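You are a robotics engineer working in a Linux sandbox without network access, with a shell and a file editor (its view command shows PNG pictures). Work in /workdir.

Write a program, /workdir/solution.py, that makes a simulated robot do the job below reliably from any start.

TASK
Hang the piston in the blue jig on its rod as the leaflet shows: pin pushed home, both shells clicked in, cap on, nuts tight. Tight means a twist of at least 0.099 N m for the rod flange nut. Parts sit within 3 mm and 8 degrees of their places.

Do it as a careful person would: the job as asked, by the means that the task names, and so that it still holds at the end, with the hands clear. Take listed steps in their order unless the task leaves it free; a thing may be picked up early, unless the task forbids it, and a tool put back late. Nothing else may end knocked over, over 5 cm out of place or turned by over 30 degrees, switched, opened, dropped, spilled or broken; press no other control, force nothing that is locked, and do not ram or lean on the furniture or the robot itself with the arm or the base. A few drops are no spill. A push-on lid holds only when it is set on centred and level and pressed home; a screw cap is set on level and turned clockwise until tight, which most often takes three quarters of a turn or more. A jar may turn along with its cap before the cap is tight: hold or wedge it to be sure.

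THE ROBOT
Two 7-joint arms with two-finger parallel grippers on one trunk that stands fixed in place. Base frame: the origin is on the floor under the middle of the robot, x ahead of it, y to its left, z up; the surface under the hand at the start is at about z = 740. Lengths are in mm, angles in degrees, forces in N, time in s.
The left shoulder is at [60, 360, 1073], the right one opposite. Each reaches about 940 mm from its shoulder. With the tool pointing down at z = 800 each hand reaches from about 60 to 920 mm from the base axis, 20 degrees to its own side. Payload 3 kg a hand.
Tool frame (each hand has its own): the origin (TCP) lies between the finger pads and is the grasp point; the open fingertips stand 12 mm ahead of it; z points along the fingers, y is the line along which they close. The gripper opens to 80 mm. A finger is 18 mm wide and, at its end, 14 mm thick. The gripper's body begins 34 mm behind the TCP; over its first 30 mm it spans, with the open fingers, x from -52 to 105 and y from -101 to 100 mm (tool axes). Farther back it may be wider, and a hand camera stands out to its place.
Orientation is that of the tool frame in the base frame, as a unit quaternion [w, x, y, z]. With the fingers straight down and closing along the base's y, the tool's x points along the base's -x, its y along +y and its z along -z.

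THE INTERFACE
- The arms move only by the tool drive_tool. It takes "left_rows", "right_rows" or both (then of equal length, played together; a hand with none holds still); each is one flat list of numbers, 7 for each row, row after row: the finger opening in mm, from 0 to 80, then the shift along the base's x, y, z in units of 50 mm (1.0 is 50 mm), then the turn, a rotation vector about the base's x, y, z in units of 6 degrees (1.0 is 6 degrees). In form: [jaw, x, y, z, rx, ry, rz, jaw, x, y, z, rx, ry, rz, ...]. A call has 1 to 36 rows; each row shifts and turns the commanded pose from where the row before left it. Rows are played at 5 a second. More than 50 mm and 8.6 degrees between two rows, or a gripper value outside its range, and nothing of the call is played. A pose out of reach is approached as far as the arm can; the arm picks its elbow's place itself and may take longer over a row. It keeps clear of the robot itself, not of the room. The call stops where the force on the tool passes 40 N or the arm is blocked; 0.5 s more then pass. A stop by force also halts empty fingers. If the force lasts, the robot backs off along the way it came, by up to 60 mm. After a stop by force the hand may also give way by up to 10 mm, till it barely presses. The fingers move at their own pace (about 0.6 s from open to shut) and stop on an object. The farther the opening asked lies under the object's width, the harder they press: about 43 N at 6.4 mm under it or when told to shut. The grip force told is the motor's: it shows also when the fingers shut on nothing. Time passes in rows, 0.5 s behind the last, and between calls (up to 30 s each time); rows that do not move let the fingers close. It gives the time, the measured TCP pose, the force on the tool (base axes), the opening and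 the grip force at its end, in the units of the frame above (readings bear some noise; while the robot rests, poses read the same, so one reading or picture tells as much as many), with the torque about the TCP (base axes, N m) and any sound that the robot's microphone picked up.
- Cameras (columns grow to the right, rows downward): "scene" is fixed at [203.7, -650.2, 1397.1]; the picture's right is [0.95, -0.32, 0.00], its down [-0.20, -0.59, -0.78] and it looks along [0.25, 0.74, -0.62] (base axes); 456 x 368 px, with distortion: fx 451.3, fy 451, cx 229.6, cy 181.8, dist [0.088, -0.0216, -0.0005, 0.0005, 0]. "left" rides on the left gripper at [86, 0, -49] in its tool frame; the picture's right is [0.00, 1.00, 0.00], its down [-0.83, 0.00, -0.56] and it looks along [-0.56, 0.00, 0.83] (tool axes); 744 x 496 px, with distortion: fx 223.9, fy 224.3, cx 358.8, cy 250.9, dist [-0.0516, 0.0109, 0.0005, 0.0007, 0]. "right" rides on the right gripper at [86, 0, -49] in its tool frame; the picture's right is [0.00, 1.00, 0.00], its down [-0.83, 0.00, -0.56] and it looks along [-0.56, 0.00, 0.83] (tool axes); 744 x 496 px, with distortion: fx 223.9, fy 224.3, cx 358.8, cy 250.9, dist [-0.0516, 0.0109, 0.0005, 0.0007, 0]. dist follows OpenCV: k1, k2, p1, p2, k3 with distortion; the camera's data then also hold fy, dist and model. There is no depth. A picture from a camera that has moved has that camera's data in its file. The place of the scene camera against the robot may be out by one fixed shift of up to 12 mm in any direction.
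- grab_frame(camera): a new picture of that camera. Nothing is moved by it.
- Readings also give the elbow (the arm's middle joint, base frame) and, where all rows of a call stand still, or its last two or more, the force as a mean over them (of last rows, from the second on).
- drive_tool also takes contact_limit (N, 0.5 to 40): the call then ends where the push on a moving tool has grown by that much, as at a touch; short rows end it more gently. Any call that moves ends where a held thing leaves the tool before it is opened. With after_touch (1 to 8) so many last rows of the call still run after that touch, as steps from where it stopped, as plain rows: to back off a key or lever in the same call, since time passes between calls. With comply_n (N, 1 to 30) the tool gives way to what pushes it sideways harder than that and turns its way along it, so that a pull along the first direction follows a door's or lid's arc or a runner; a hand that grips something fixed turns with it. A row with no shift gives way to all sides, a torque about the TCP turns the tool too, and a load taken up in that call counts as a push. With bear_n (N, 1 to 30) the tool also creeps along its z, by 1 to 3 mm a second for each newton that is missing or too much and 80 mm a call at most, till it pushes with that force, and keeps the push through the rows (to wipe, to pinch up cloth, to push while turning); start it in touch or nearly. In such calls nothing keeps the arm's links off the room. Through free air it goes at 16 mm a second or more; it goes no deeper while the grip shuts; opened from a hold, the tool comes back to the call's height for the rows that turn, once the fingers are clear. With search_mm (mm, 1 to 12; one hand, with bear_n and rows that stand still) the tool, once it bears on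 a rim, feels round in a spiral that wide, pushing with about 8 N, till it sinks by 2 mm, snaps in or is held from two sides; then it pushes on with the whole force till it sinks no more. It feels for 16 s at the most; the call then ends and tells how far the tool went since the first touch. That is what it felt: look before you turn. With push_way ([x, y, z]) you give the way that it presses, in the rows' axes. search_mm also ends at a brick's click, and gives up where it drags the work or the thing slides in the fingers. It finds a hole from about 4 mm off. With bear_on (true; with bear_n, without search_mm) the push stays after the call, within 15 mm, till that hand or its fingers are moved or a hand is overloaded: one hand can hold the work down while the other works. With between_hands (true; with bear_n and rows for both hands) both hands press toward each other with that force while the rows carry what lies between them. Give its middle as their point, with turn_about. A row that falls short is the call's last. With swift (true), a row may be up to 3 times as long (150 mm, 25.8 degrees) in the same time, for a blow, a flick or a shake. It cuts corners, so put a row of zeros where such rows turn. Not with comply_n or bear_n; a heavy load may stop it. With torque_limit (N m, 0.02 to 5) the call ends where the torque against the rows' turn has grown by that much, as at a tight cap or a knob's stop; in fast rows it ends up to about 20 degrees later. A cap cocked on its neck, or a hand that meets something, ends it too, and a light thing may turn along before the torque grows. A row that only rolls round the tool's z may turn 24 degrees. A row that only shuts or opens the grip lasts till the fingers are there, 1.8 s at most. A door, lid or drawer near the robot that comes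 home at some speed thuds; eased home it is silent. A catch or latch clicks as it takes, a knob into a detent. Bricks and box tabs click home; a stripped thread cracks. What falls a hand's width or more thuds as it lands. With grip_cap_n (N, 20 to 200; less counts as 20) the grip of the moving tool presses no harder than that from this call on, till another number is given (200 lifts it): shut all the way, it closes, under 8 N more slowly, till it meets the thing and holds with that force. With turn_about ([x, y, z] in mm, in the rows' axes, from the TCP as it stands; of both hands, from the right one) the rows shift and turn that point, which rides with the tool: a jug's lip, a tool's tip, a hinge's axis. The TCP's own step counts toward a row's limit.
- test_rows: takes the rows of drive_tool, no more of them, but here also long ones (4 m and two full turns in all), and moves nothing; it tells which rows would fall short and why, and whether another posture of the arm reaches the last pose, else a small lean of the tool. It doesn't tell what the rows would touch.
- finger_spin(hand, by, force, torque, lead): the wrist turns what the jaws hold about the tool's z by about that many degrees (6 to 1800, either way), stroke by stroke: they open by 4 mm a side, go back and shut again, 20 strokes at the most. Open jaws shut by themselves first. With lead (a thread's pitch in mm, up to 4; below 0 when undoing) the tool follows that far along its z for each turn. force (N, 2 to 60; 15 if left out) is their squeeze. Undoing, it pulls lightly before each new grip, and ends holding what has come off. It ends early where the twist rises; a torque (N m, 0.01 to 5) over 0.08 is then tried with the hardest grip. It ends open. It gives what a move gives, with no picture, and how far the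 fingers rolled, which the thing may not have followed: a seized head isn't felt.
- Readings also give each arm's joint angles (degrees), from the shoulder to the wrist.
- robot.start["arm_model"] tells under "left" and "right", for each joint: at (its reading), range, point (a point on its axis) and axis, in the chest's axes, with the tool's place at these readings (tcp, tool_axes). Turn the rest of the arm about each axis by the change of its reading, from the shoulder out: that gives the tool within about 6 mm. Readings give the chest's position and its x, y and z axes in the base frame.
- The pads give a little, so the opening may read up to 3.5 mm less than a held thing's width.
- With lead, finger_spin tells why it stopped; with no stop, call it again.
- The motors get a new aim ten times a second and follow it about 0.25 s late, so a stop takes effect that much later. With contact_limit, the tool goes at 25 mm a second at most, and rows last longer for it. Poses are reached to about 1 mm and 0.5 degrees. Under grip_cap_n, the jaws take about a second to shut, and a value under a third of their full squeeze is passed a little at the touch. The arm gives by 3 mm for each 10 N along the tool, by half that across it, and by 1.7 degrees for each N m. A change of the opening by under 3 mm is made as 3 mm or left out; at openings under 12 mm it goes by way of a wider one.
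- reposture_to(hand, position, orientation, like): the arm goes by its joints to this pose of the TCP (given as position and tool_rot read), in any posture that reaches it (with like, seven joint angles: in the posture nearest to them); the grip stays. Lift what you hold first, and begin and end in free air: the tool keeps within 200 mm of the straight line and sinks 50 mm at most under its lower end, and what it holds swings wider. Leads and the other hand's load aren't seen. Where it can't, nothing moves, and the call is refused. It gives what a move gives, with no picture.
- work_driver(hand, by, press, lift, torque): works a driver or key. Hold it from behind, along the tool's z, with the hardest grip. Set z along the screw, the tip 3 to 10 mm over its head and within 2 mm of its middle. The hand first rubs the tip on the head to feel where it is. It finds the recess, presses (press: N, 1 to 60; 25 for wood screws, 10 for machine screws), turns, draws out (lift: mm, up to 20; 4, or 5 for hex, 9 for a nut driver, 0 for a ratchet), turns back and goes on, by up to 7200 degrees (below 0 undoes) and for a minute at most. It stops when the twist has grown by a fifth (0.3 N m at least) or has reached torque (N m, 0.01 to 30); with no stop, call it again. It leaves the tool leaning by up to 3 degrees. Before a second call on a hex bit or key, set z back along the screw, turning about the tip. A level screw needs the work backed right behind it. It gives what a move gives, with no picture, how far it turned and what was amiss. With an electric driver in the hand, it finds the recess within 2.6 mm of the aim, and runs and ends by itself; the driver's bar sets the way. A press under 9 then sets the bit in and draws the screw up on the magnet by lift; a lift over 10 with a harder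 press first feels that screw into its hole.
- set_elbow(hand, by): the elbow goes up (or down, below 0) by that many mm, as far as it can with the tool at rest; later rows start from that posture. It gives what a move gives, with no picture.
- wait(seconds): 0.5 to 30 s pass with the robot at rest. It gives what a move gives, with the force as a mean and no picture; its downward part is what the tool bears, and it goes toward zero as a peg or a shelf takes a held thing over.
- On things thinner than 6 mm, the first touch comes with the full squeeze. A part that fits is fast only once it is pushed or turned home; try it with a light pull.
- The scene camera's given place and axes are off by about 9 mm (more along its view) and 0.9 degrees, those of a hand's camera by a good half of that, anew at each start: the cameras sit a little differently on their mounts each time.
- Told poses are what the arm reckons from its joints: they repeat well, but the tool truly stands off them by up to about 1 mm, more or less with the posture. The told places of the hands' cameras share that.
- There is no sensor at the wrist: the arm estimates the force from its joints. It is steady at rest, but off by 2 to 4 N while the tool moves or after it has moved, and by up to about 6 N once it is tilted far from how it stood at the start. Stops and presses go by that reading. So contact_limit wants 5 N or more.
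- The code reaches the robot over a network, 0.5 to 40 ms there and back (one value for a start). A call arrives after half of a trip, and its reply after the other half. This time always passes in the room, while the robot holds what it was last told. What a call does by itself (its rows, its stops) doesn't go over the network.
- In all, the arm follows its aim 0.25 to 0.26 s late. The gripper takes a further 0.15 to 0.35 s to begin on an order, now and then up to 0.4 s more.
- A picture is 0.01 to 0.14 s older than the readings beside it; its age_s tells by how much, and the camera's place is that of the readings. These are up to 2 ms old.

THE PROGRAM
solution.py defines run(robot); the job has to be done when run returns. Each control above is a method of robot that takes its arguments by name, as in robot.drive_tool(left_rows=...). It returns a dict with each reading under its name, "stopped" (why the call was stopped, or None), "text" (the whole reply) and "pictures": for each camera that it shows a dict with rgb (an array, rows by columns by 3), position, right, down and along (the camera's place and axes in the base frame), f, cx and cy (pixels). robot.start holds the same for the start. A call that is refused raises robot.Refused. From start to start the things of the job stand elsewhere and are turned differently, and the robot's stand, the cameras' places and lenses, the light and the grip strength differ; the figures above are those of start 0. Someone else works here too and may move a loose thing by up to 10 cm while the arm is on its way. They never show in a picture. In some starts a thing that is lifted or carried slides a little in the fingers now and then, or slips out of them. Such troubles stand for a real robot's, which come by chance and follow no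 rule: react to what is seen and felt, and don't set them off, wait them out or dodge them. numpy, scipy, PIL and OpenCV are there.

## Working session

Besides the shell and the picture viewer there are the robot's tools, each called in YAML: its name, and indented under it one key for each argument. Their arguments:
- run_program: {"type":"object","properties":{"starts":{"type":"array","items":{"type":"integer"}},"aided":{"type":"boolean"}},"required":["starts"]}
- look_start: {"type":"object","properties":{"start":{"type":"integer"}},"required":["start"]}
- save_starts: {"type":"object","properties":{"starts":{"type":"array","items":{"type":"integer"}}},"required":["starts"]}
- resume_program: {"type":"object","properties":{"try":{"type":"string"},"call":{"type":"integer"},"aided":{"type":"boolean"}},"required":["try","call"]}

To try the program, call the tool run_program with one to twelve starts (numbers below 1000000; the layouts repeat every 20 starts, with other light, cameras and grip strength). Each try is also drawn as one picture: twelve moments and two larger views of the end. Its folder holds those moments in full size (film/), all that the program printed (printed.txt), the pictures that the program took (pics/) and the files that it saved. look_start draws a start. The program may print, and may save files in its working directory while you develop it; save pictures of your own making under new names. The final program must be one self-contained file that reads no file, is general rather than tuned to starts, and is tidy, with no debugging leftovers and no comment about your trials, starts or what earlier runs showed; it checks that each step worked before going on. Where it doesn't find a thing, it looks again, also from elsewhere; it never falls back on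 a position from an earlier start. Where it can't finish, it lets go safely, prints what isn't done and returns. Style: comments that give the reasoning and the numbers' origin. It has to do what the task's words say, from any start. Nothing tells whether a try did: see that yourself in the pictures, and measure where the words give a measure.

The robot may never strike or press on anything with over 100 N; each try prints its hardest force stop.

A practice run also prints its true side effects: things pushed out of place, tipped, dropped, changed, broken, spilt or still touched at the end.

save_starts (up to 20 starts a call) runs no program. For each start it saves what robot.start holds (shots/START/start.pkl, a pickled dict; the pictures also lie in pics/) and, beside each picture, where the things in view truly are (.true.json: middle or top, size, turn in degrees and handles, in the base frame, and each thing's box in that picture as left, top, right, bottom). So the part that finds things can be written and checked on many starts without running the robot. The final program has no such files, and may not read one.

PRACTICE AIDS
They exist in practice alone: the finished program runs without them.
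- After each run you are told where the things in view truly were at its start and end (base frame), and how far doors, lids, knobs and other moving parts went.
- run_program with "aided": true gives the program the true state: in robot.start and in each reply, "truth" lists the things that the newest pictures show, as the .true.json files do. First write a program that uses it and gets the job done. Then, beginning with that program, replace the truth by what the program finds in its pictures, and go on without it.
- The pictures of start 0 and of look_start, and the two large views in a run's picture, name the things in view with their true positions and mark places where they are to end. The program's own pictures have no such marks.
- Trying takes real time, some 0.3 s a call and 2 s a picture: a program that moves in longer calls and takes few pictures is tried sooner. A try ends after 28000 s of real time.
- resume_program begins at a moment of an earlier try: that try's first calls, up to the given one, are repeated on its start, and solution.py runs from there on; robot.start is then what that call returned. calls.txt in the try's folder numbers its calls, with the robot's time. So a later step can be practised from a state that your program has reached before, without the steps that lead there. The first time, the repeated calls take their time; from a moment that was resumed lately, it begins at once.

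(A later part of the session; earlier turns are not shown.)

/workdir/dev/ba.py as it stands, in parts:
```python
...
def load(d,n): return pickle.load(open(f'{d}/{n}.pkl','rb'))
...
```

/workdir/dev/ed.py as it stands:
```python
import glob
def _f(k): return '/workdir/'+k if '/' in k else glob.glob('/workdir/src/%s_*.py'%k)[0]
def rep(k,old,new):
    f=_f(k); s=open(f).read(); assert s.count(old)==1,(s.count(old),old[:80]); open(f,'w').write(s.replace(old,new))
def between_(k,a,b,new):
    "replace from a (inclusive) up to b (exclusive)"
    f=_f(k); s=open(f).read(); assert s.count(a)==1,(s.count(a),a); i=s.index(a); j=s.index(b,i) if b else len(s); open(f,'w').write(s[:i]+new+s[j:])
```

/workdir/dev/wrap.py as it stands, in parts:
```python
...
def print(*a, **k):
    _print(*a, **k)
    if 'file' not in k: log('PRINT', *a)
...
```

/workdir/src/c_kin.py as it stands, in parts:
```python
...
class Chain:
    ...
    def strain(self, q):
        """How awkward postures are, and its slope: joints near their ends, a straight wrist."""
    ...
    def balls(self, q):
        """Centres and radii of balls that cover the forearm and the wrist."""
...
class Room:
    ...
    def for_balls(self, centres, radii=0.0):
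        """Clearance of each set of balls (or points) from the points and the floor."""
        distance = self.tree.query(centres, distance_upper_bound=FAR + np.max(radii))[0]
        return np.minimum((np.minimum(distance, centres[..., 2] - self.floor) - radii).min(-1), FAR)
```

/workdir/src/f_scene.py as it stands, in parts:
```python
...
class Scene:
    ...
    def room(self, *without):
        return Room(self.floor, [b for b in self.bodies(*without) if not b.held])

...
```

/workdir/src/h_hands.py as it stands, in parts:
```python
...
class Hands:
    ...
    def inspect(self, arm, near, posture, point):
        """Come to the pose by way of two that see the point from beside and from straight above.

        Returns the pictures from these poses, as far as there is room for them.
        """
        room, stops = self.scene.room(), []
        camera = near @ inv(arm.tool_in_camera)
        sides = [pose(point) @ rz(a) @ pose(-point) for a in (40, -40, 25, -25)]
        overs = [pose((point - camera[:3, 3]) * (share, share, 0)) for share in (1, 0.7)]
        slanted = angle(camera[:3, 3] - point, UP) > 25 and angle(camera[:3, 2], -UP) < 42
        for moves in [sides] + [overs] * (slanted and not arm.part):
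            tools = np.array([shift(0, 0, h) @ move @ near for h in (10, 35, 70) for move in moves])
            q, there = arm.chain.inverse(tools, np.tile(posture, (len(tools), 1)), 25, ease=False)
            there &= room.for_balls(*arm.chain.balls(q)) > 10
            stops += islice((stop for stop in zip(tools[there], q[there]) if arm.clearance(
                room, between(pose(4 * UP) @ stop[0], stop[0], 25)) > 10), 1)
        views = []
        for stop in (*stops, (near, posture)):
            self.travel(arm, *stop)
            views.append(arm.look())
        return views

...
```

```bash
cd /workdir && cat src/c_kin.py src/g_arm.py
```

```text
# ---------------------------------------------------------------------------------------------
# Arm kinematics, from the arm model that the robot gives at the start
# ---------------------------------------------------------------------------------------------

UTMOST = 1.5    # at a greater strain the joints leave no room to work


class Chain:
    """Forward and inverse kinematics of one arm, for many postures at once."""

    def __init__(self, model, chest):
        self.at = np.array(model["at"], float)
        self.lo, self.hi = np.array(model["range"], float).T
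        self.points = apply(chest, model["point"])
        self.axes = unit(np.array(model["axis"], float)) @ chest[:3, :3].T
        self.tool = chest @ pose(model["tcp"], squared(np.array(model["tool_axes"]).T))
        self.cross = np.cross(np.eye(3), self.axes[:, None])

    def forward(self, q):
        """Tool poses, and each joint's point and axis, for postures q (n x 7)."""
        a = np.radians(q - self.at)[:, :, None, None]
        turns = np.eye(3) + np.sin(a) * self.cross + (1 - np.cos(a)) * (self.cross @ self.cross)
        R, p = np.tile(np.eye(3), (len(q), 1, 1)), np.zeros((len(q), 3))
        points, axes = np.empty((2, len(q), 7, 3))
        for j in range(7):
            points[:, j], axes[:, j] = R @ self.points[j] + p, R @ self.axes[j]
            R = R @ turns[:, j]
            p = points[:, j] - R @ self.points[j]
        T = np.tile(np.eye(4), (len(q), 1, 1))
        T[:, :3, :3], T[:, :3, 3] = R @ self.tool[:3, :3], R @ self.tool[:3, 3] + p
        return T, points, axes

    def strain(self, q):
        """How awkward postures are, and its slope: joints near their ends, a straight wrist."""
        u = (2 * q - self.lo - self.hi) / (self.hi - self.lo)
        straight = np.exp(-(q[:, 5] / 20) ** 2)
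        cost = (u ** 8).sum(1) * 2 + 0.4 * (u[:, [0, 2, 4]] ** 2).sum(1) + straight
        slope = 16 * u ** 7
        slope[:, [0, 2, 4]] += 0.8 * u[:, [0, 2, 4]]
        slope *= 2 / (self.hi - self.lo)
        slope[:, 5] -= straight * q[:, 5] / 200
        return cost, slope

    def inverse(self, goals, q, rounds=45, ease=True, joints=7):
        """Postures for the tool poses, from the seeds q, and which of them get there.

        With `ease` the elbow drifts to where the strain is least. Only the first `joints` move.
        """
        q = np.array(q, float)
        for k in range(rounds + 1):
            T, points, axes = self.forward(q)
            spin = Rotation.from_matrix(goals[:, :3, :3] @ T[:, :3, :3].transpose(0, 2, 1))
            # 300 mm of shift weigh as much as one radian: about the length of a link.
            miss = np.c_[(goals[:, :3, 3] - T[:, :3, 3]) / 300, spin.as_rotvec()]
            if k == rounds:
                return q, norm(miss) < 0.004
            Jt = np.concatenate([np.cross(axes, T[:, None, :3, 3] - points) / 300, axes], 2)
            Jt[:, joints:] = 0
            J = Jt.transpose(0, 2, 1)
            free = np.zeros_like(q)
            if ease and k < rounds - 6:
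                free = np.clip(-25 * self.strain(q)[1], -0.15, 0.15)
            rest = miss[..., None] - J @ free[..., None]
            step = (Jt @ np.linalg.solve(J @ Jt + 0.002 * np.eye(6), rest))[..., 0] + free
            step /= np.maximum(1, np.abs(step).max(1, keepdims=True) / 0.4)
            q = np.clip(q + np.degrees(step), self.lo + 5, self.hi - 5)

    def reach(self, goals):
        """The easiest posture for each tool pose, and its strain (inf where none gets there)."""
        # The elbow upright or swung either way, and the last joint in either half of its range.
        seeds = np.array([[j1, 10, j3, 120, j5, 50, j7] for j7 in (-130, 30)
                          for j1, j3, j5 in ((15, 0, 0), (50, -40, 50), (10, 30, -80))], float)
        q, there = self.inverse(np.repeat(goals, len(seeds), 0), np.tile(seeds, (len(goals), 1)))
        cost = self.strain(q)[0]
        cost[~there | (cost > UTMOST)] = np.inf
        best = np.arange(len(goals)) * len(seeds) + cost.reshape(-1, len(seeds)).argmin(1)
        return q[best], cost[best]

    def course(self, q0, q1, halvings=3):
        """Postures from q0 to q1 with the TCP on a straight line.

        They lie so close that the TCP strays by under 15 mm on the joints' way between them.
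        """
        q = np.linspace(q0, q1, 3)
        first, middle, last = self.forward(q)[0]
        halfway = pose((first + last)[:3, 3] / 2, middle)
        if not halvings or gap(middle, halfway)[0] < 15 and np.abs(q1 - q0).max() < 80:
            return [q0, q1]
        on_line, there = self.inverse(halfway[None], q[1:2], 20, ease=False)
        mid = on_line[0] if there[0] else q[1]
        return self.course(q0, mid, halvings - 1)[:-1] + self.course(mid, q1, halvings - 1)

    def balls(self, q):
        """Centres and radii of balls that cover the forearm and the wrist."""
        T, points, axes = self.forward(q)
        elbow, wrist, tcp, back = points[:, 3], points[:, 4], T[:, :3, 3], -T[:, :3, 2]
        centres = [wrist + s * (elbow - wrist) for s in (0, 0.2, 0.4, 0.7, 1)]
        # The forearm holds the wrist by a plate, on the side that faces the other arm at the start.
        centres += [centre - 72 * np.sign(self.points[0, 1]) * axes[:, 5] for centre in centres[:2]]
        centres += [tcp + d * back for d in (130, 170, 210, 250)]
        return np.stack(centres, 1), np.array([55, 55, 60, 65, 75, 56, 50] + [50] * 4)


# ---------------------------------------------------------------------------------------------
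# Room for the hand
# ---------------------------------------------------------------------------------------------

# The half of the hand at y >= 0 as boxes in the tool frame: a finger in three pieces (y from its
# pad), the gripper's body, the box on its back and the camera on its stalk.
HAND_LO = np.array([[-9, 0, -6], [-9.5, 6, -15], [-10.5, 9, -34],
                    [-25, 0, -135], [-52, 0, -95], [25, 0, -90]])
HAND_HI = np.array([[9, 14.4, 12.2], [9.5, 21, -6], [10.5, 26, -15],
                    [25, 104, -34], [-25, 18, -42], [107, 25, -35]])
IS_FINGER = np.array([1, 1, 1, 0, 0, 0])
SPARE = 4.5 * (1 - IS_FINGER)       # the body is measured less well than the fingers
FAR = 40.0                          # clearances are not told apart beyond this


def hand_boxes(count, shut, opened):
    """The hand's boxes with the fingers anywhere between two openings, for `count` poses."""
    lo, hi = (np.tile(corner, (count, 1, 1)) for corner in (HAND_LO, HAND_HI))
    lo[..., 1] += np.outer(np.broadcast_to(shut, count) / 2, IS_FINGER)
    hi[..., 1] += np.outer(np.broadcast_to(opened, count) / 2, IS_FINGER)
    return lo, hi


def hand_height(tools, opened):
    """The z of the hand's lowest point at each tool pose."""
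    lo, hi = hand_boxes(len(tools), 0, opened)
    up = tools[:, None, 2, :3].copy()
    up[..., 1] = -np.abs(up[..., 1])
    return (tools[:, None, 2, 3] + np.minimum(up * lo, up * hi).sum(2) - SPARE).min(1)


class Room:
    """What is in the way at one moment: a cloud of points, and all that is under a floor."""

    def __init__(self, floor, bodies):
        self.floor = floor
        self.points = np.vstack([apply(b.T, b.solid.skin) for b in bodies] + [[0, 0, -1000]])
        self.tree = cKDTree(self.points)

    def for_hand(self, tools, shut, opened, swept=0.0):
        """The hand's distance from the points at each pose, and over `swept` mm back along z."""
        lo, hi = hand_boxes(len(tools), shut, opened)
        lo[..., 2] -= swept
        clear = np.full(len(tools), FAR)
        for i, tool in enumerate(tools):
            centre = apply(tool, (0, 0, -70 - swept / 2))
            near = self.tree.query_ball_point(centre, 125 + FAR + swept / 2)
            if near:
                P = (self.points[near] - tool[:3, 3]) @ tool[:3, :3]
                P[:, 1] = np.abs(P[:, 1])
                out = np.maximum(np.maximum(lo[i, :, None] - P, P - hi[i, :, None]), 0)
                clear[i] = min(FAR, (np.sqrt((out * out).sum(2).min(1)) - SPARE).min())
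        return clear

    def for_balls(self, centres, radii=0.0):
        """Clearance of each set of balls (or points) from the points and the floor."""
        distance = self.tree.query(centres, distance_upper_bound=FAR + np.max(radii))[0]
        return np.minimum((np.minimum(distance, centres[..., 2] - self.floor) - radii).min(-1), FAR)


# ---------------------------------------------------------------------------------------------
# One arm
# ---------------------------------------------------------------------------------------------

TOUCH = 8.0     # a touch: the force reading wanders by up to 6 N when the tool is tilted


class Arm:
    """Moves in absolute poses. `aim` follows the commanded pose, from which rows are counted."""

    def __init__(self, robot, side, readings, sounds):
        self.robot, self.side, self.readings, self.sounds = robot, side, readings, sounds
        self.sign = 1 if side == "left" else -1
        chest = pose(readings["chest position"], squared(np.array(readings["chest axes"]).T))
        self.chain = Chain(readings["arm_model"][side], chest)
        self.mount = Body(None, np.eye(4), (6, 6, 6, 0.7, 0.7, 0.7))
        self.tool_in_camera = inv(told_camera(readings["pictures"][side])) @ self.tool
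        self.aim, self.jaw, self.parked = self.tool, 80.0, False
        self.part, self.grip, self.held_width = None, None, 0.0
        self.way_out = None     # a free pose, while the hand is in among things

    @property
    def tool(self):
        w, *xyz = self.readings[self.side + "_tool_rot"]
        R = Rotation.from_quat([*xyz, w]).as_matrix()
        return pose(self.readings[self.side + "_position"], R)

    @property
    def joints(self):
        return np.array(self.readings[self.side + "_joint angles"], float)

    @property
    def width(self):
        return float(self.readings[self.side + "_width"])

    def call(self, control, **arguments):
        """Run one of the robot's controls, and return why it stopped ("" if it did not)."""
        try:
            reply = getattr(self.robot, control)(**arguments)
        except self.robot.Refused as refusal:
            return f"refused: {refusal}"
        self.readings.update(reply)
        self.sounds.append(str(reply.get("heard", "")))
        stopped = reply["stopped"] or ""
        if self.part and ("left the tool" in stopped or self.width < self.held_width / 2):
            part, self.part, self.aim = self.part, None, self.tool
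            part.lose(self.tool)
            raise Setback(f"the {part.name} slipped out of the fingers")
        return stopped

    def drive(self, row, count=1, **options):
        rows = [float(x) for x in (self.jaw, *row)] * count
        return self.call("drive_tool", **{self.side + "_rows": rows}, **options)

    def look(self):
        picture = self.robot.grab_frame(camera=self.side)["pictures"][self.side]
        # The arm may still creep a little after a move; the picture's own data are the newest.
        return View(picture, told_camera(picture) @ self.tool_in_camera, self.width, self.mount)

    def set_jaw(self, opening):
        self.jaw = float(np.clip(opening, 0, 80))
        if abs(self.width - self.jaw) > 1.5:
            self.drive(np.zeros(6))

    def line(self, goal, step, **options):
        """Rows along the straight way to the goal; 8 degrees a row is just under the limit."""
        start = self.aim
        d, w = goal[:3, 3] - start[:3, 3], turn_of(goal @ inv(start))
        count = int(np.ceil(max(norm(d) / step, norm(w) / 8, 1)))
        self.aim = goal
        for done in range(0, count, 36):
            stopped = self.drive(np.r_[d / 50, w / 6] / count, min(36, count - done), **options)
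            if "as much as was asked" in stopped:
                # After a touch the commanded pose lies on the line, as far along as the tool.
                share = np.clip((self.tool[:3, 3] - start[:3, 3]) @ d / (d @ d + 1e-6), 0, 1)
                self.aim = pose(start[:3, 3] + share * d, turn(share * w) @ start[:3, :3])
                return True
            if stopped:
                self.aim = self.tool
                if "contact_limit" in options and "passed its limit" in stopped:
                    return True
                raise Setback(f"the {self.side} arm was stopped ({stopped[:80]})")
        return False

    def glide(self, goal):
        """Straight through free air. The arm lands within 1 mm; a wider miss is made good once."""
        for limit in (1.6, 4.0):
            self.line(goal, 25 if self.part else 40)
            if np.max(gap(self.tool, goal)) < limit:
                return
            self.aim = self.tool
        raise Setback(f"the {self.side} arm fell short")

    def creep(self, goal, force=TOUCH, step=4.0):
        """Slowly toward the goal; tell whether a touch of that force ended the move."""
        return self.line(goal, step, contact_limit=force)

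    def swing(self, goal, posture):
        """By the joints; tell whether the robot found a way."""
        x, y, z, w = Rotation.from_matrix(goal[:3, :3]).as_quat().tolist()
        stopped = self.call("reposture_to", hand=self.side, position=goal[:3, 3].tolist(),
                            orientation=[w, x, y, z], like=posture.tolist())
        there = not stopped and np.max(gap(self.tool, goal)) < 5
        self.aim = goal if there else self.tool
        return there

    def withdraw(self):
        if self.way_out is not None:
            goal, self.way_out = self.way_out, None
            self.glide(goal)

    def clearance(self, room, tools):
        """The least room that the hand and what it holds have at any of these poses."""
        least = min(room.for_hand(tools, self.width, self.width).min(),
                    hand_height(tools, self.width).min() - room.floor)
        if self.part:
            skin = apply(self.part.body.T, self.part.solid.skin[::3])
            least = min(least, room.for_balls(apply_all(tools, skin)).min())
        return least
```

```bash
cd /workdir && cat dev/m2.sh && cat dev/mk.sh && python3 - <<'E'
import pickle
s=pickle.load(open('shots/0/start.pkl','rb'))
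print(s['arm_model']['left']['range'], s['arm_model']['right']['range'])
E
grep -n "fell short" runs/03*/printed.txt | cut -c1-200; ls runs | tail -30
```

```text
#!/bin/bash
# m2.sh LISTA LISTB [seed] [slip]
cd /workdir; export OMP_NUM_THREADS=1
python3 dev/mock.py "$1" ${3:-1} ${4:-0} > /tmp/m0.txt 2>&1 &
python3 dev/mock.py "$2" ${3:-1} ${4:-0} > /tmp/m1.txt 2>&1; wait
cat /tmp/m0.txt /tmp/m1.txt | sed 's/Setback: //g; s/there is //g; s/| 1x Not done.*/FAILED/' | cut -c1-${W:-200}
#!/bin/bash
# mk.sh [python lines to append]   -> dev build;  mk.sh final -> clean build
cd /workdir
if [ "$1" = final ]; then cat src/*.py > solution.py; else cat src/*.py dev/wrap.py > solution.py; printf "$1\n" >> solution.py; fi
python3 -c "import py_compile; py_compile.compile('solution.py',doraise=True)" && python3 -m pyflakes solution.py 2>/dev/null | head
[[-164.0, 164.0], [-99.0, 99.0], [-164.0, 164.0], [6.0, 174.0], [-164.0, 164.0], [-33.0, 179.0], [-209.0, 119.0]] [[-164.0, 164.0], [-99.0, 99.0], [-164.0, 164.0], [6.0, 174.0], [-164.0, 164.0], [-33.0, 179.0], [-209.0, 119.0]]
runs/031_start33/printed.txt:1:Setback: the left arm fell short
023_start2
024_start4
025_start14
025_start4
026_start20
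026_start21
026_start22
026_start23
026_start24
026_start25
027_start21
027_start22
027_start25
027_start26
027_start27
027_start28
028_start21
028_start22
028_start25
028_start26
028_start27
028_start28
029_start25
030_start17
031_start29
031_start30
031_start31
031_start32
031_start33
031_start37
```

```bash
cd /workdir && cat src/e_kinds.py src/f_scene.py
```

```text
# ---------------------------------------------------------------------------------------------
# How the parts can lie and be held
# ---------------------------------------------------------------------------------------------

TIGHTEST = 0.8          # least clearance of the hand: the arm is only good to about that
STAND_OFF = 45.0        # the hand comes in and goes out along its z over this distance
LET_GO = 8.0            # the jaws open by this much to let go
MOVE = 10.0             # the cost of picking a part up once; a strained posture costs 2 to 4
TIP_EDGE = shift(8.75, 0, -12.2)    # the TCP, from the tips' edge away from the camera
DOWN = ry(180)          # the tool pointing down, its camera toward the robot

# How far a fit may move a part that lies flat, one that may roll, and one that leans on something.
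FLAT, ROLLING = (4, 4, 0.3, 0.05, 0.05, 10), (4, 4, 0.3, 3, 0.05, 10)
# A fit can catch on the wrong edge; it is then freed by one of these steps along the bench.
NUDGES = [(3, 0, 0, 0, 0, 0), (0, 3, 0, 0, 0, 0), (0, 0, 0, 0, 0, 6), (0, 0, 0, 0, 0, 15)]
LEANING, SEATED = (5, 5, 5, 15, 15, 15), (2, 2, 3, 3, 3, 5)
# The same for a part between the pads, as it was gripped and after it has slid.
HELD, SLID = (2, 0.3, 0.7, 0.3, 1.5, 0.3), (2, 0.3, 2, 0.3, 5, 0.3)

# A grip: the tool's pose in the part's frame. Only a final one can bring the part to its place.
Grip = namedtuple("Grip", "T width cost final")
# A way of lying, with the poses from which the part falls into it: (turn off it, height, cost).
Rest = namedtuple("Rest", "T prior drops", defaults=(FLAT, ()))


def grips(point, axis, leans, depth, width, cost=0.0, final=False, aside=0.0):
    """Grips that close along one axis of the part, with the camera on either side.

    The point lies `depth` ahead of the TCP. At a lean of 180 the tool comes from the part's +z
    (from its -y when it closes along z).
    """
    across = {"x": rz(90), "y": np.eye(4), "z": rx(90)}[axis]
    return [Grip(shift(*point) @ across @ ry(lean) @ shift(aside, 0, -depth) @ rz(side),
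                 width, cost, final) for lean in leans for side in (0, 180)]


class Kind:
    """A sort of part.

    Its twins are the turns that leave it as it was. The jaws come at it `slack` wider than it
    is. It is searched for in grids of `cell` mm.
    """

    def __init__(self, solid, twins, all_grips, rests, slack, cell=1.5):
        self.solid, self.twins, self.cell = solid, np.array(twins), cell
        # Leave out the grips in which the part itself would reach the gripper's body.
        itself = Room(-np.inf, [Body(solid, np.eye(4))])
        usable = [g for g in all_grips if itself.for_hand(g.T[None], 200, 200)[0] > 0]
        self.grips = np.array([twin @ g.T for g in usable for twin in twins])
        self.width, self.cost, self.final = (np.repeat(x, len(twins))
                                             for x in list(zip(*usable))[1:])
        self.slack = np.maximum(slack, 22 - self.width)     # a shell's thin wall is curved
        self.rests = [rest._replace(
            T=solid.grounded(rest.T),
            drops=[(shift(0, 0, height) @ solid.grounded(off @ rest.T), height, cost)
                   for off, height, cost in [(np.eye(4), 0, 0), *rest.drops]]) for rest in rests]
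        # Which grips take the part out of each way of lying, and at what cost they leave it there.
        self.takes = np.array([self.off_bench(rest.T, self.slack) for rest in self.rests])
        self.leaves = np.array([
            np.min([self.any_twin(np.where(self.off_bench(T, LET_GO), cost, np.inf))
                    for T, _, cost in rest.drops], 0) for rest in self.rests])

    def off_bench(self, T, slack):
        return hand_height(T @ self.grips, self.width + slack) >= TIGHTEST

    def any_twin(self, costs):
        """Once the part is held, a grip is as good as the best of its twins."""
        return np.repeat(costs.reshape(-1, len(self.twins)).min(1), len(self.twins))

    def route(self, finals, home=None):
        """What is still to pay from each way of lying, and from each grip by putting it down.

        The route ends with one of the grips that have a cost in `finals`, or lying as `home`.
        """
        to_go = np.where(np.arange(len(self.rests)) == home, 0, np.inf)
        for _ in range(len(self.rests) + 1):
            after = (self.leaves + to_go[:, None]).min(0)
            by_grip = MOVE + self.cost + np.minimum(after, finals)
            to_go = np.minimum(to_go, np.where(self.takes, by_grip, np.inf).min(1))
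        return to_go, after

    @cached_property
    def tilts(self):
        """Poses for the ways it may lean on something low, about 16 degrees apart."""
        ups = []
        for up in np.vstack([hemisphere(80), -hemisphere(80)]):
            if not ups or (self.twins[:, :3, :3] @ up @ np.transpose(ups)).max() < 0.98:
                ups.append(up)
        turns = [turn(unit(np.cross(up, (0, 0, 1))) * angle(up, (0, 0, 1))) for up in ups]
        poses = [self.solid.grounded(pose(R=R)) for R in turns]
        return [T for T in poses if apply(T, self.solid.middle)[2] < 45]


HALF_TURN = [np.eye(4), rz(180)]

# The rod is held across its shank. With the camera on the small end's side, a lean of 122 keeps
# the camera over the bench when the rod stands; on the other side, 108 keeps it off the studs.
ROD_KIND = Kind(ROD, HALF_TURN, [
    *grips((0, 0, 57), "y", [122], 6, 22.8, 0.5, final=True),
    *grips((0, 0, 62), "y", [108], 5, 23.3, final=True),
    *grips((0, 0, 62), "y", [55, 90], 7, 23.3),
    *grips((0, 0, 0), "y", [55, 90, 125], 7, 27, 3),
], [Rest(ry(90))], slack=18, cell=2.5)

# The pin is held by its last 9 mm, so that most of it can enter the piston.
PIN_KIND = Kind(PIN, [flip @ rx(a) for flip in HALF_TURN for a in range(0, 360, 15)], [
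    *grips((-30, 0, 8), "y", [153], 0, 18, final=True),
    *grips((-29, 0, 8), "y", [160], 0, 18, 0.5, final=True),
    *grips((-20, 0, 0), "y", [90, 135], 8, 18),
    *grips((0, 0, 0), "y", [180], 6, 18),
], [Rest(np.eye(4)), Rest(ry(90))], slack=24)

# A shell can only be fitted while held by the edges of one end, and these are only free when it
# lies on its back. From its edge it is tipped over, held across its ends; the camera's stalk
# keeps that turn 16 degrees short, and it falls the rest. It settles rolled by 11 degrees.
SHELL_OVERLAP = 5.5     # the fingertips reach this far down the end by which it is fitted
SHELL_KIND = Kind(SHELL, HALF_TURN, [
    *grips((0, 21.4, -0.8), "x", [180], 12.2 - SHELL_OVERLAP, 18, final=True),
    *grips((0, 21.4, -0.8), "x", [169, 191], 12.2 - SHELL_OVERLAP, 18, 0.5, final=True),
    *grips((-13, 0, -1), "y", [138], 0, 45),
    *grips((-10, 0, -3), "y", [90], 0, 45),
    *grips((-12, 0, -2), "y", [55, 70, 115], 0, 45, 0.5),
    *grips((0, 0, -3), "y", [180], 7, 45),
    *grips((0, 0, -21.4), "x", [0, 45], 6, 18, 0.5),
    *[g._replace(T=rx(a) @ g.T) for a in range(-60, 61, 30)
      for g in grips((-3, 0, -21.4), "z", [60, 90, 120], 7, 2, 1.0)],
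], [Rest(ry(90)),
    Rest(rx(11), ROLLING, [(ry(16) @ rx(-11), 0, 0.5), (rx(94), 0, 3)]),
    Rest(rx(180))], slack=13)

# The cap is held at one lug, the pads a little toward the side they come from. It is turned over
# in two quarter turns, standing on its end in between.
CAP_KIND = Kind(CAP, HALF_TURN, [
    *[g for lean in range(0, 360, 12)
      for g in grips((0, 30, 14 - 3 * np.cos(np.radians(lean))), "x", [lean], 4, 22,
                     final=abs(lean - 180) <= 48)],
    *grips((0, 31, 14), "z", range(0, 360, 15), 8, CAP_HEIGHT, 0.5),
], [Rest(rx(180)), Rest(rx(90)), Rest(np.eye(4)), Rest(ry(90))], slack=14, cell=2.0)
BORE_UP = 0

# A nut that lies on its side or on its head is tipped by 62 degrees, past its balance at about
# 50. It is so small that it has to be held in a corner of the pads for that.
NUT_KIND = Kind(NUT, [rz(a) for a in range(0, 360, 60)], [
    *grips((0, 0, 6), "y", [180], 9.2, 13, final=True),
    *[g for lean, off in product((160, 145), (-4, -10.5))
      for g in grips((off, 0, 1.8), "y", [lean], 12.2, 13, 1, aside=-9)],
    *grips((0, 0, 6), "y", [0], 9.2, 15),
    *grips((0, 0, 6), "x", [90], 9.2, 15),
    *[g for aside in (-5.5, 5.5) for g in grips((0, 0, 6), "x", [40, 130], 8.9, 15, aside=aside)],
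], [*[Rest(T, FLAT, [(rx(a), 3, 1) for a in (-28, 28)]) for T in (np.eye(4), rx(90))],
    Rest(rx(180))], slack=16)


# ---------------------------------------------------------------------------------------------
# What is known of the bench
# ---------------------------------------------------------------------------------------------

TOLD_BENCH = 740.0      # the height that the robot's description gives
OVER_ALL = 270.0        # nothing on the bench is taller than the leaflet
DOUBTFUL, SURE = 0.33, 0.45     # scores: true fits seldom lie under the one, false over the other
STANDING = (4, 4, 0.01, 0.01, 0.01, 10)     # how far a fit may move a fixture


class Setback(Exception):
    """Something went wrong in a way from which the step can be tried again."""


class Part:
    def __init__(self, name, kind, copper=None):
        self.name, self.kind, self.solid, self.copper = name, kind, kind.solid, copper
        self.body = None    # where it lies, or how it is held; None while it is lost
        self.last = None    # the point where it was lost
        self.hemmed_in = []     # points where it could not be gripped
        self.seat = self.route = None   # where it is to go and how, once it is its turn

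    @property
    def middle(self):
        return apply(self.body.T, self.solid.middle)

    @property
    def lost_over_seat(self):
        """Then it may have fallen into its place, or part of the way."""
        return (self.body is None and self.last is not None and self.seat is not None and any(
            norm((self.last - apply(body.T, self.solid.middle))[:2]) < 20
            for body in self.seat.landings(self)))

    def lying(self, T, prior):
        level = rz(np.degrees(np.arctan2(T[1, 0], T[0, 0])))
        return Body(self.solid, T, prior, level, self.solid.middle)

    def looks_like(self, body, views, screens):
        """What edges do not tell: the shells' colours, and which way up a nut stands."""
        if self.kind is NUT_KIND and abs(body.T[2, 2]) > 0.9:
            eyes = [view.camera[:3, 3] - body.T[:3, 3] for view in views]
            shares = [six_sidedness(body, view, screens) for view, eye in zip(views, eyes)
                      if norm(eye) < 260 and angle(eye, (0, 0, 1)) < 25]
            shares = [share for share in shares if share is not None]
            on_head = max(shares) < 0.22 if shares else self.body and self.body.T[2, 2] < -0.9
            return bool(on_head) == (body.T[2, 2] < 0)
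        return self.copper is None or self.copper == (warmth(body, views, screens) > 0.16)

    def lose(self, tool=np.eye(4)):
        self.last, self.body = apply(tool, self.middle), None


class Scene:
    """The things that stay where they are (the growing assembly too), and the loose parts."""

    def __init__(self, parts):
        self.floor = TOLD_BENCH + OVER_ALL      # till the jig is found
        self.fixed, self.loose = {}, list(parts)
        self.decoys = []    # what passed for a part from afar, but not from near

    def bodies(self, *without):
        known = [*self.fixed.values(), *(part.body for part in self.loose)]
        return [b for b in known if b and b not in without]

    def room(self, *without):
        return Room(self.floor, [b for b in self.bodies(*without) if not b.held])

    def beside_jig(self, dx, dy, dz=0.0):
        return self.fixed["jig"].T[:3, 3] + (dx, dy, dz)

    def on_bench(self, point):
        """Well away from its edges, which run 245 mm before the jig and 305 mm to its left."""
        dx, dy, _ = point - self.beside_jig(0, 0)
        return dx > -205 and dy < 260

    def find_jig(self, view):
        """Look for the jig, roughly, in one picture from high up."""
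        centre = 600, view.camera[1, 3], TOLD_BENCH
        search = Search(JIG, [view], [view.uncovered([])], centre, (330, 330), 3.0)
        strength, T = search.places(np.eye(4), range(-20, 21, 4), points=150)[0]
        if strength < 0.18:     # other things on the bench reach 0.17 at most
            return False
        self.floor = TOLD_BENCH
        # Till it is seen, the leaflet is taken to stand as near behind the jig as it can.
        self.fixed = {"jig": Body(JIG, T), "piston": Body(PISTON, T @ shift(0, 0, BORE_HEIGHT)),
                      "leaflet": Body(LEAFLET, shift(125, 0, 0) @ pose(T[:3, 3])),
                      "neighbour": Body(NEIGHBOUR, pose(T[:3, 3]))}
        return True

    def calibrate(self, views):
        """Fit the jig, the piston and the cameras' mounts together.

        The finger pads fix each camera's shift, and the jig seen from all sides its turn.
        """
        mounts = list({id(view.mount): view.mount for view in views}.values())
        pads = Body(pad_solid(views[0].opening), np.eye(4), held=True)
        jig = Body(JIG, self.fixed["jig"].T, (10, 10, 2, 0.01, 0.01, 3))
        fit([jig, pads], views, (6, 4, 3, 2), [self.fixed["piston"]], mounts)
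        # The pictures give the height to about 1 mm; a told height that agrees is the better one.
        if abs(jig.T[2, 3] - TOLD_BENCH) < 3:
            jig.T[2, 3] = TOLD_BENCH
        jig = Body(JIG, jig.T, (3, 3, 0.01, 0.01, 0.01, 1))
        piston = Body(PISTON, jig.T @ shift(0, 0, BORE_HEIGHT), (1, 1, 0.3, 0.01, 0.01, 2))
        fit([jig, piston, pads], views, (3, 2, 1.5), mounts=mounts)
        self.floor = jig.T[2, 3]
        self.fixed.update(jig=jig, piston=piston)
        return min(jig.score, piston.score) > DOUBTFUL

    def find_fixtures(self, views):
        """Find the leaflet, the tray and the pin's board, which the hands have to keep off."""
        for name, solid, centre, half, cell, yaws in (
                ("leaflet", LEAFLET, (180, 0), (150, 200), 4.0, range(-30, 31, 2)),
                ("tray", TRAY, (-20, -100), (260, 440), 3.0, range(0, 180, 4)),
                ("board", BOARD, (-20, -50), (260, 360), 2.5, range(0, 360, 3))):
            screens = self.bodies(self.fixed.get(name))
            masks = [view.uncovered(screens) for view in views]
            search = Search(solid, views, masks, self.beside_jig(*centre), half, cell)
            found = [(strength, fit([Body(solid, T, STANDING)], views, (5, 3, 2), screens))
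                     for strength, T in search.places(np.eye(4), yaws, points=90)]
            best = max(found, key=lambda f: f[0] + f[1].score / 2)[1]
            if best.score > DOUBTFUL:
                self.fixed[name] = best

    def take_stock(self, views):
        """Look in pictures of the whole work place for the fixtures, and for each lost part."""
        self.find_fixtures(views)
        for part in self.loose:
            if part.body is None:
                self.locate(part, views, self.beside_jig(-20, -50), (260, 360))

    def expected(self, part):
        """Where the part is likely to be, each pose with a bonus over what a search finds."""
        guesses = []
        if part.body:
            # In shadow a part may show too few edges for a fit, so a sure one is not given up soon.
            flat, sure = part.body.prior[2] < LEANING[2], part.body.score > SURE
            guesses.append((part.body.again(), (0.04 if flat else -0.06) + 0.08 * sure))
        elif part.lost_over_seat:
            guesses += [(body, 0.04) for body in part.seat.landings(part)]
        if part.kind is PIN_KIND and "board" in self.fixed:
            # The pin mirrors what is round it, so its edges mislead; its rails are more exact.
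            board = self.fixed["board"].T
            guesses += [(Body(PIN, board @ shift(x, 0, 0) @ PIN_ON_BOARD, (4, *[0.01] * 5), board),
                         0.15) for x in range(-15, 16, 5)]
        return guesses

    def locate(self, part, views, centre, half):
        """Find the part within half (x, y) of the centre; tell whether it was found."""
        kind, screens = part.kind, self.bodies(part.body) + self.decoys
        masks = [view.uncovered(screens) for view in views]
        centre = np.r_[centre[:2], self.floor]
        radius = norm(part.solid.a - part.solid.middle).max()

        def search(cell, rests, lifts, count):
            grid = Search(part.solid, views, masks, centre, half, cell, self.fixed.values())
            yaws = np.arange(0, 180, np.degrees(2 * cell / radius))     # two cells at the far end
            # Most parts look much the same when turned by half, so both ways get their chance.
            places = [(strength + bonus / 2, part.lying(T, prior), bonus)
                      for (rest, prior, bonus), way in product(rests, (0, 180))
                      for strength, T in grid.places(rest, yaws + way, 3, lifts)]
            return [place[1:] for place in sorted(places, key=lambda p: -p[0])[:count]]

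        def judge(guesses):
            for body, bonus in guesses:
                # Searched guesses could borrow the edges of other things.
                settle(body, views, screens, masks if bonus < 0.04 else None)
                if body.score + bonus / 2 > DOUBTFUL and part.looks_like(body, views, screens):
                    yield body.score + bonus, body

        near = [(body, bonus) for body, bonus in self.expected(part)
                if (np.abs(apply(body.T, part.solid.middle) - centre)[:2] < half).all()]
        # The first way of lying is the usual one.
        level = [(rest.T, rest.prior, -0.04 * (k > 0)) for k, rest in enumerate(kind.rests)]
        guesses = near + search(kind.cell, level, [0], 8)
        found = list(judge(guesses))
        if max([merit for merit, _ in found], default=0) < SURE:
            # It may lean on something, or lie on the board or the jig's plate.
            leaning = [(T, LEANING, -0.08) for T in [rest.T for rest in kind.rests] + kind.tilts]
            found += judge([(part.lying(body.T, LEANING), -0.08) for body, _ in guesses[:3]]
                           + search(kind.cell + 1, leaning, range(5), 12))
        if found:
            body = max(found, key=lambda f: f[0])[1]
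            start = apply(body.home, part.solid.skin)[:, 2].min()
            if body.prior[5] >= FLAT[5]:
                body = refit(body, views, screens, NUDGES, masks)
            # The pictures' heights are good to 1 mm; what the part lies on is known better.
            lowest = apply(body.T, part.solid.skin)[:, 2].min()
            body.T[2, 3] += max(self.floor, start if body.prior[2] < 1 else lowest) - lowest
            part.body = body
        return bool(found)
```

```bash
cd /workdir && cat dev/l.py | head -60; J=1 A=1 W=220 python3 dev/l.py 031_start33 "=== " "PRINT Setback" | tail -22
```

```text
# l.py RUN FROM [TO] [nth]: compact log; env J=1 joints, A=1 all moves
import sys,re,glob,os
L=open(sorted(glob.glob(f'/workdir/runs/{sys.argv[1]}*/log.txt'))[0]).read().splitlines()
a=sys.argv[2] if len(sys.argv)>2 else ''; b=sys.argv[3] if len(sys.argv)>3 else ''
i=[k for k,l in enumerate(L) if re.search(a,l)][int(sys.argv[4]) if len(sys.argv)>4 else 0]
j=next((k for k in range(i+1,len(L)) if b and re.search(b,L[k])),len(L)-1)
out=[]
for l in L[i:j+1]:
    if re.match(r' *view \d+$',l): continue
    l=l.replace(', ',',').rstrip()
    if not os.environ.get('J'): l=re.sub(r' J \[[^]]*\]','',l); l=re.sub(r' like \[[^]]*\]','',l)
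    l=re.sub(r'stopped in row (\d+) \((left|right) hand\): the force on the t?o?o?( |$)',r'T\1 ',l)
    l=re.sub(r"\{'contact_limit': ([0-9.]+)\}",lambda m:'<%g>'%float(m[1]),l)
    l=l.replace('(the readings are from after the stop); the commanded pose is now the measured one','').replace('TRUE-est','err').replace('score ','sc').replace('.0,',',').replace('.0]',']').replace('-0,','0,').replace('-0]','0]')
    l=re.sub(r' F \[[^]]*\]( +T\d+ *| *| J .*)$',r'\1',l).rstrip(); l=re.sub(r' \(cpu \d+s\)','',l); l=re.sub(r' t\d+ ',' ',l)
    if not os.environ.get('A') and re.match(r' *#\d+ . (repos|drive) \[[^]]*\] w [0-9.]+( J \[[^]]*\])?$',l) and not (out and 'PICK' in out[-2 if len(out)>1 else -1] and '<8>' in out[-1]): continue
    out.append(re.sub(r'(?<=\S)  +',' ',l)[:int(os.environ.get('W',200))])
k=0
while k<len(out):
    n=k
    while n<len(out) and re.search(r'drive<[68]>',out[n]): n+=1
    if n-k>7: print(*out[k:k+2],'   ... %d more'%(n-k-5),*out[n-3:n],sep='\n'); k=n
    else: print(out[k]); k+=1
  refit cap held sc0.70 moved [0.3,0,0.2] [0,-0.2,0] at [592.2,209.8,824.6] err [-1.2,0.2,0.4] tilt 90 yaw -60.0
  #309 l drive [584.1,206.2,835.2] w 22.1 J [52,38,-15,131,-109,78,-9]
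  #310 l drive<8> [583.4,205.7,812.6] w 22.1 J [51,42,-14,129,-108,78,-7]
  #311 l drive<8> [584.2,206.2,807.3] w 22.1 J [51,42,-14,128,-108,78,-7] T8
  #312 l drive [584.3,206.1,807.4] w 29.9 J [51,42,-14,128,-108,78,-7]
  #313 l drive [544.3,183.4,807.3] w 29.9 J [54,41,-11,132,-104,81,-6]
 APPROACH cap to_go [21.2 11.2 11.2 21.7]
  #314 l drive [544.7,183.7,807.1] w 36.0 J [54,41,-12,131,-104,81,-6]
  #315 l drive [544.4,183.5,957.2] w 36.0 J [55,14,-14,143,-106,80,-21]
  #316 l repos [552.6,192.6,957.4] w 36.0 J [51,25,-9,126,-80,92,-11]
  #317 l repos [560,202.4,957.4] w 36.0 J [44,32,-6,108,-58,101,-5]
  #318 l repos [576.2,220.8,957] w 36.0 J [26,42,-3,79,-20,116,4]
  #319 l repos [584.6,229.2,957.2] w 36.0 J [15,45,0,71,-1,120,13]
  #320 l repos [592.2,238.8,957.2] w 36.0 J [4,44,1,74,19,118,23]
  #321 l repos [608,257.8,957.9] w 36.0 J [-14,34,5,103,58,98,39]
  #322 l drive [608.3,257.3,829.2] w 36.0 J [-13,49,5,97,57,93,31]
  #324 l drive [608.1,258.5,843.7] w 36.0 J [-13,47,5,98,57,93,32]
  #325 l repos [621.2,246.4,844.2] w 36.0 J [-10,62,8,72,43,112,32]
  #326 l repos [634.3,235.7,844.1] w 36.0 J [-4,85,11,27,34,135,42]
  #327 l drive [632.4,235.3,827.5] w 36.0 J [-5,88,14,26,30,134,42]
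  #328 l drive [632.6,235.4,825.8] w 36.0 J [-5,88,14,26,30,133,42]
PRINT Setback: the left arm fell short
```

```bash
cd /workdir && python3 - <<'E'
exec(open('/workdir/dev/ed.py').read())
rep('h',"""            there &= room.for_balls(*arm.chain.balls(q)) > 10
            stops +=""","""            there &= room.for_balls(*arm.chain.balls(q)) > 10
            # With joints near their ends, or an elbow nearly straight, the arm would fall short.
            there &= (arm.chain.strain(q)[0] < UTMOST) & (q[:, 3] > 40)
            stops +=""")
E
dev/m2.sh "[2,14,5,13]" "[4,8,0,17]" 2; dev/mk.sh "TRIES=6"
```

```text
2 calls 378 24s rr rr pl cl cl sl sl sl cr* cl fl sl worst 1.7 | 
      HOPFAIL left [379, 26, 825] t39 y-14 [ 53.  20.   3. 135. -56.  51.  96.] -> [368, 30, 789] t32 y-0 [ 90.  37. -23. 139.  76. -17.  -5.]
      HOPFAIL left [368, 30, 789] t32 y-0 [ 79.  34.  -8. 140.  82. -26. -11.] -> [264, 46, 802] t48 y-150 [ 47.  19.  26. 147. -71.  60. -16.]
14 calls 382 28s (early) (early) DRAG rr pl cr cr cl sl* sl sl cl cl fr sr worst 1.5 | 
      WHY second nut [  0. -73.   6.] yaw [  -0.   -0. -167.] 48
      WHY dragged second nut [ 23. -55.   0.] right [546, -82, 767] t35 y-100 2.0
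5 calls 385 21s rr* pr pr cr cr cr sl sl cl cl fr sl sl worst 1.3 | 
13 calls 350 18s rr pr cr* cr sr sr sl cl cl fr* sr worst 1.8 | 
4 calls 369 17s rl pr cr cr cr sr sr cr cl fr sl worst 1.0 | 
8 calls 377 23s (early) (early) fl rr pr pr cr cr sl sl cl cl fl sl worst 1.2 | 
0 calls 359 19s rr pr pr cr* cr cl sl sl cl cl fl sl worst 1.4 | 
      HOPFAIL right [464, -245, 802] t20 y-120 [ -32.   27.   48.  138.  -47.   50. -185.] -> [408, -23, 800] t36 y50 [ 98.  32. -51. 140. -64.  10.  73.]
17 calls 402 26s (early) (early) cr* rr pr pr cl cl sl sl sl cl cl fl sl sl worst 1.0 | 
```

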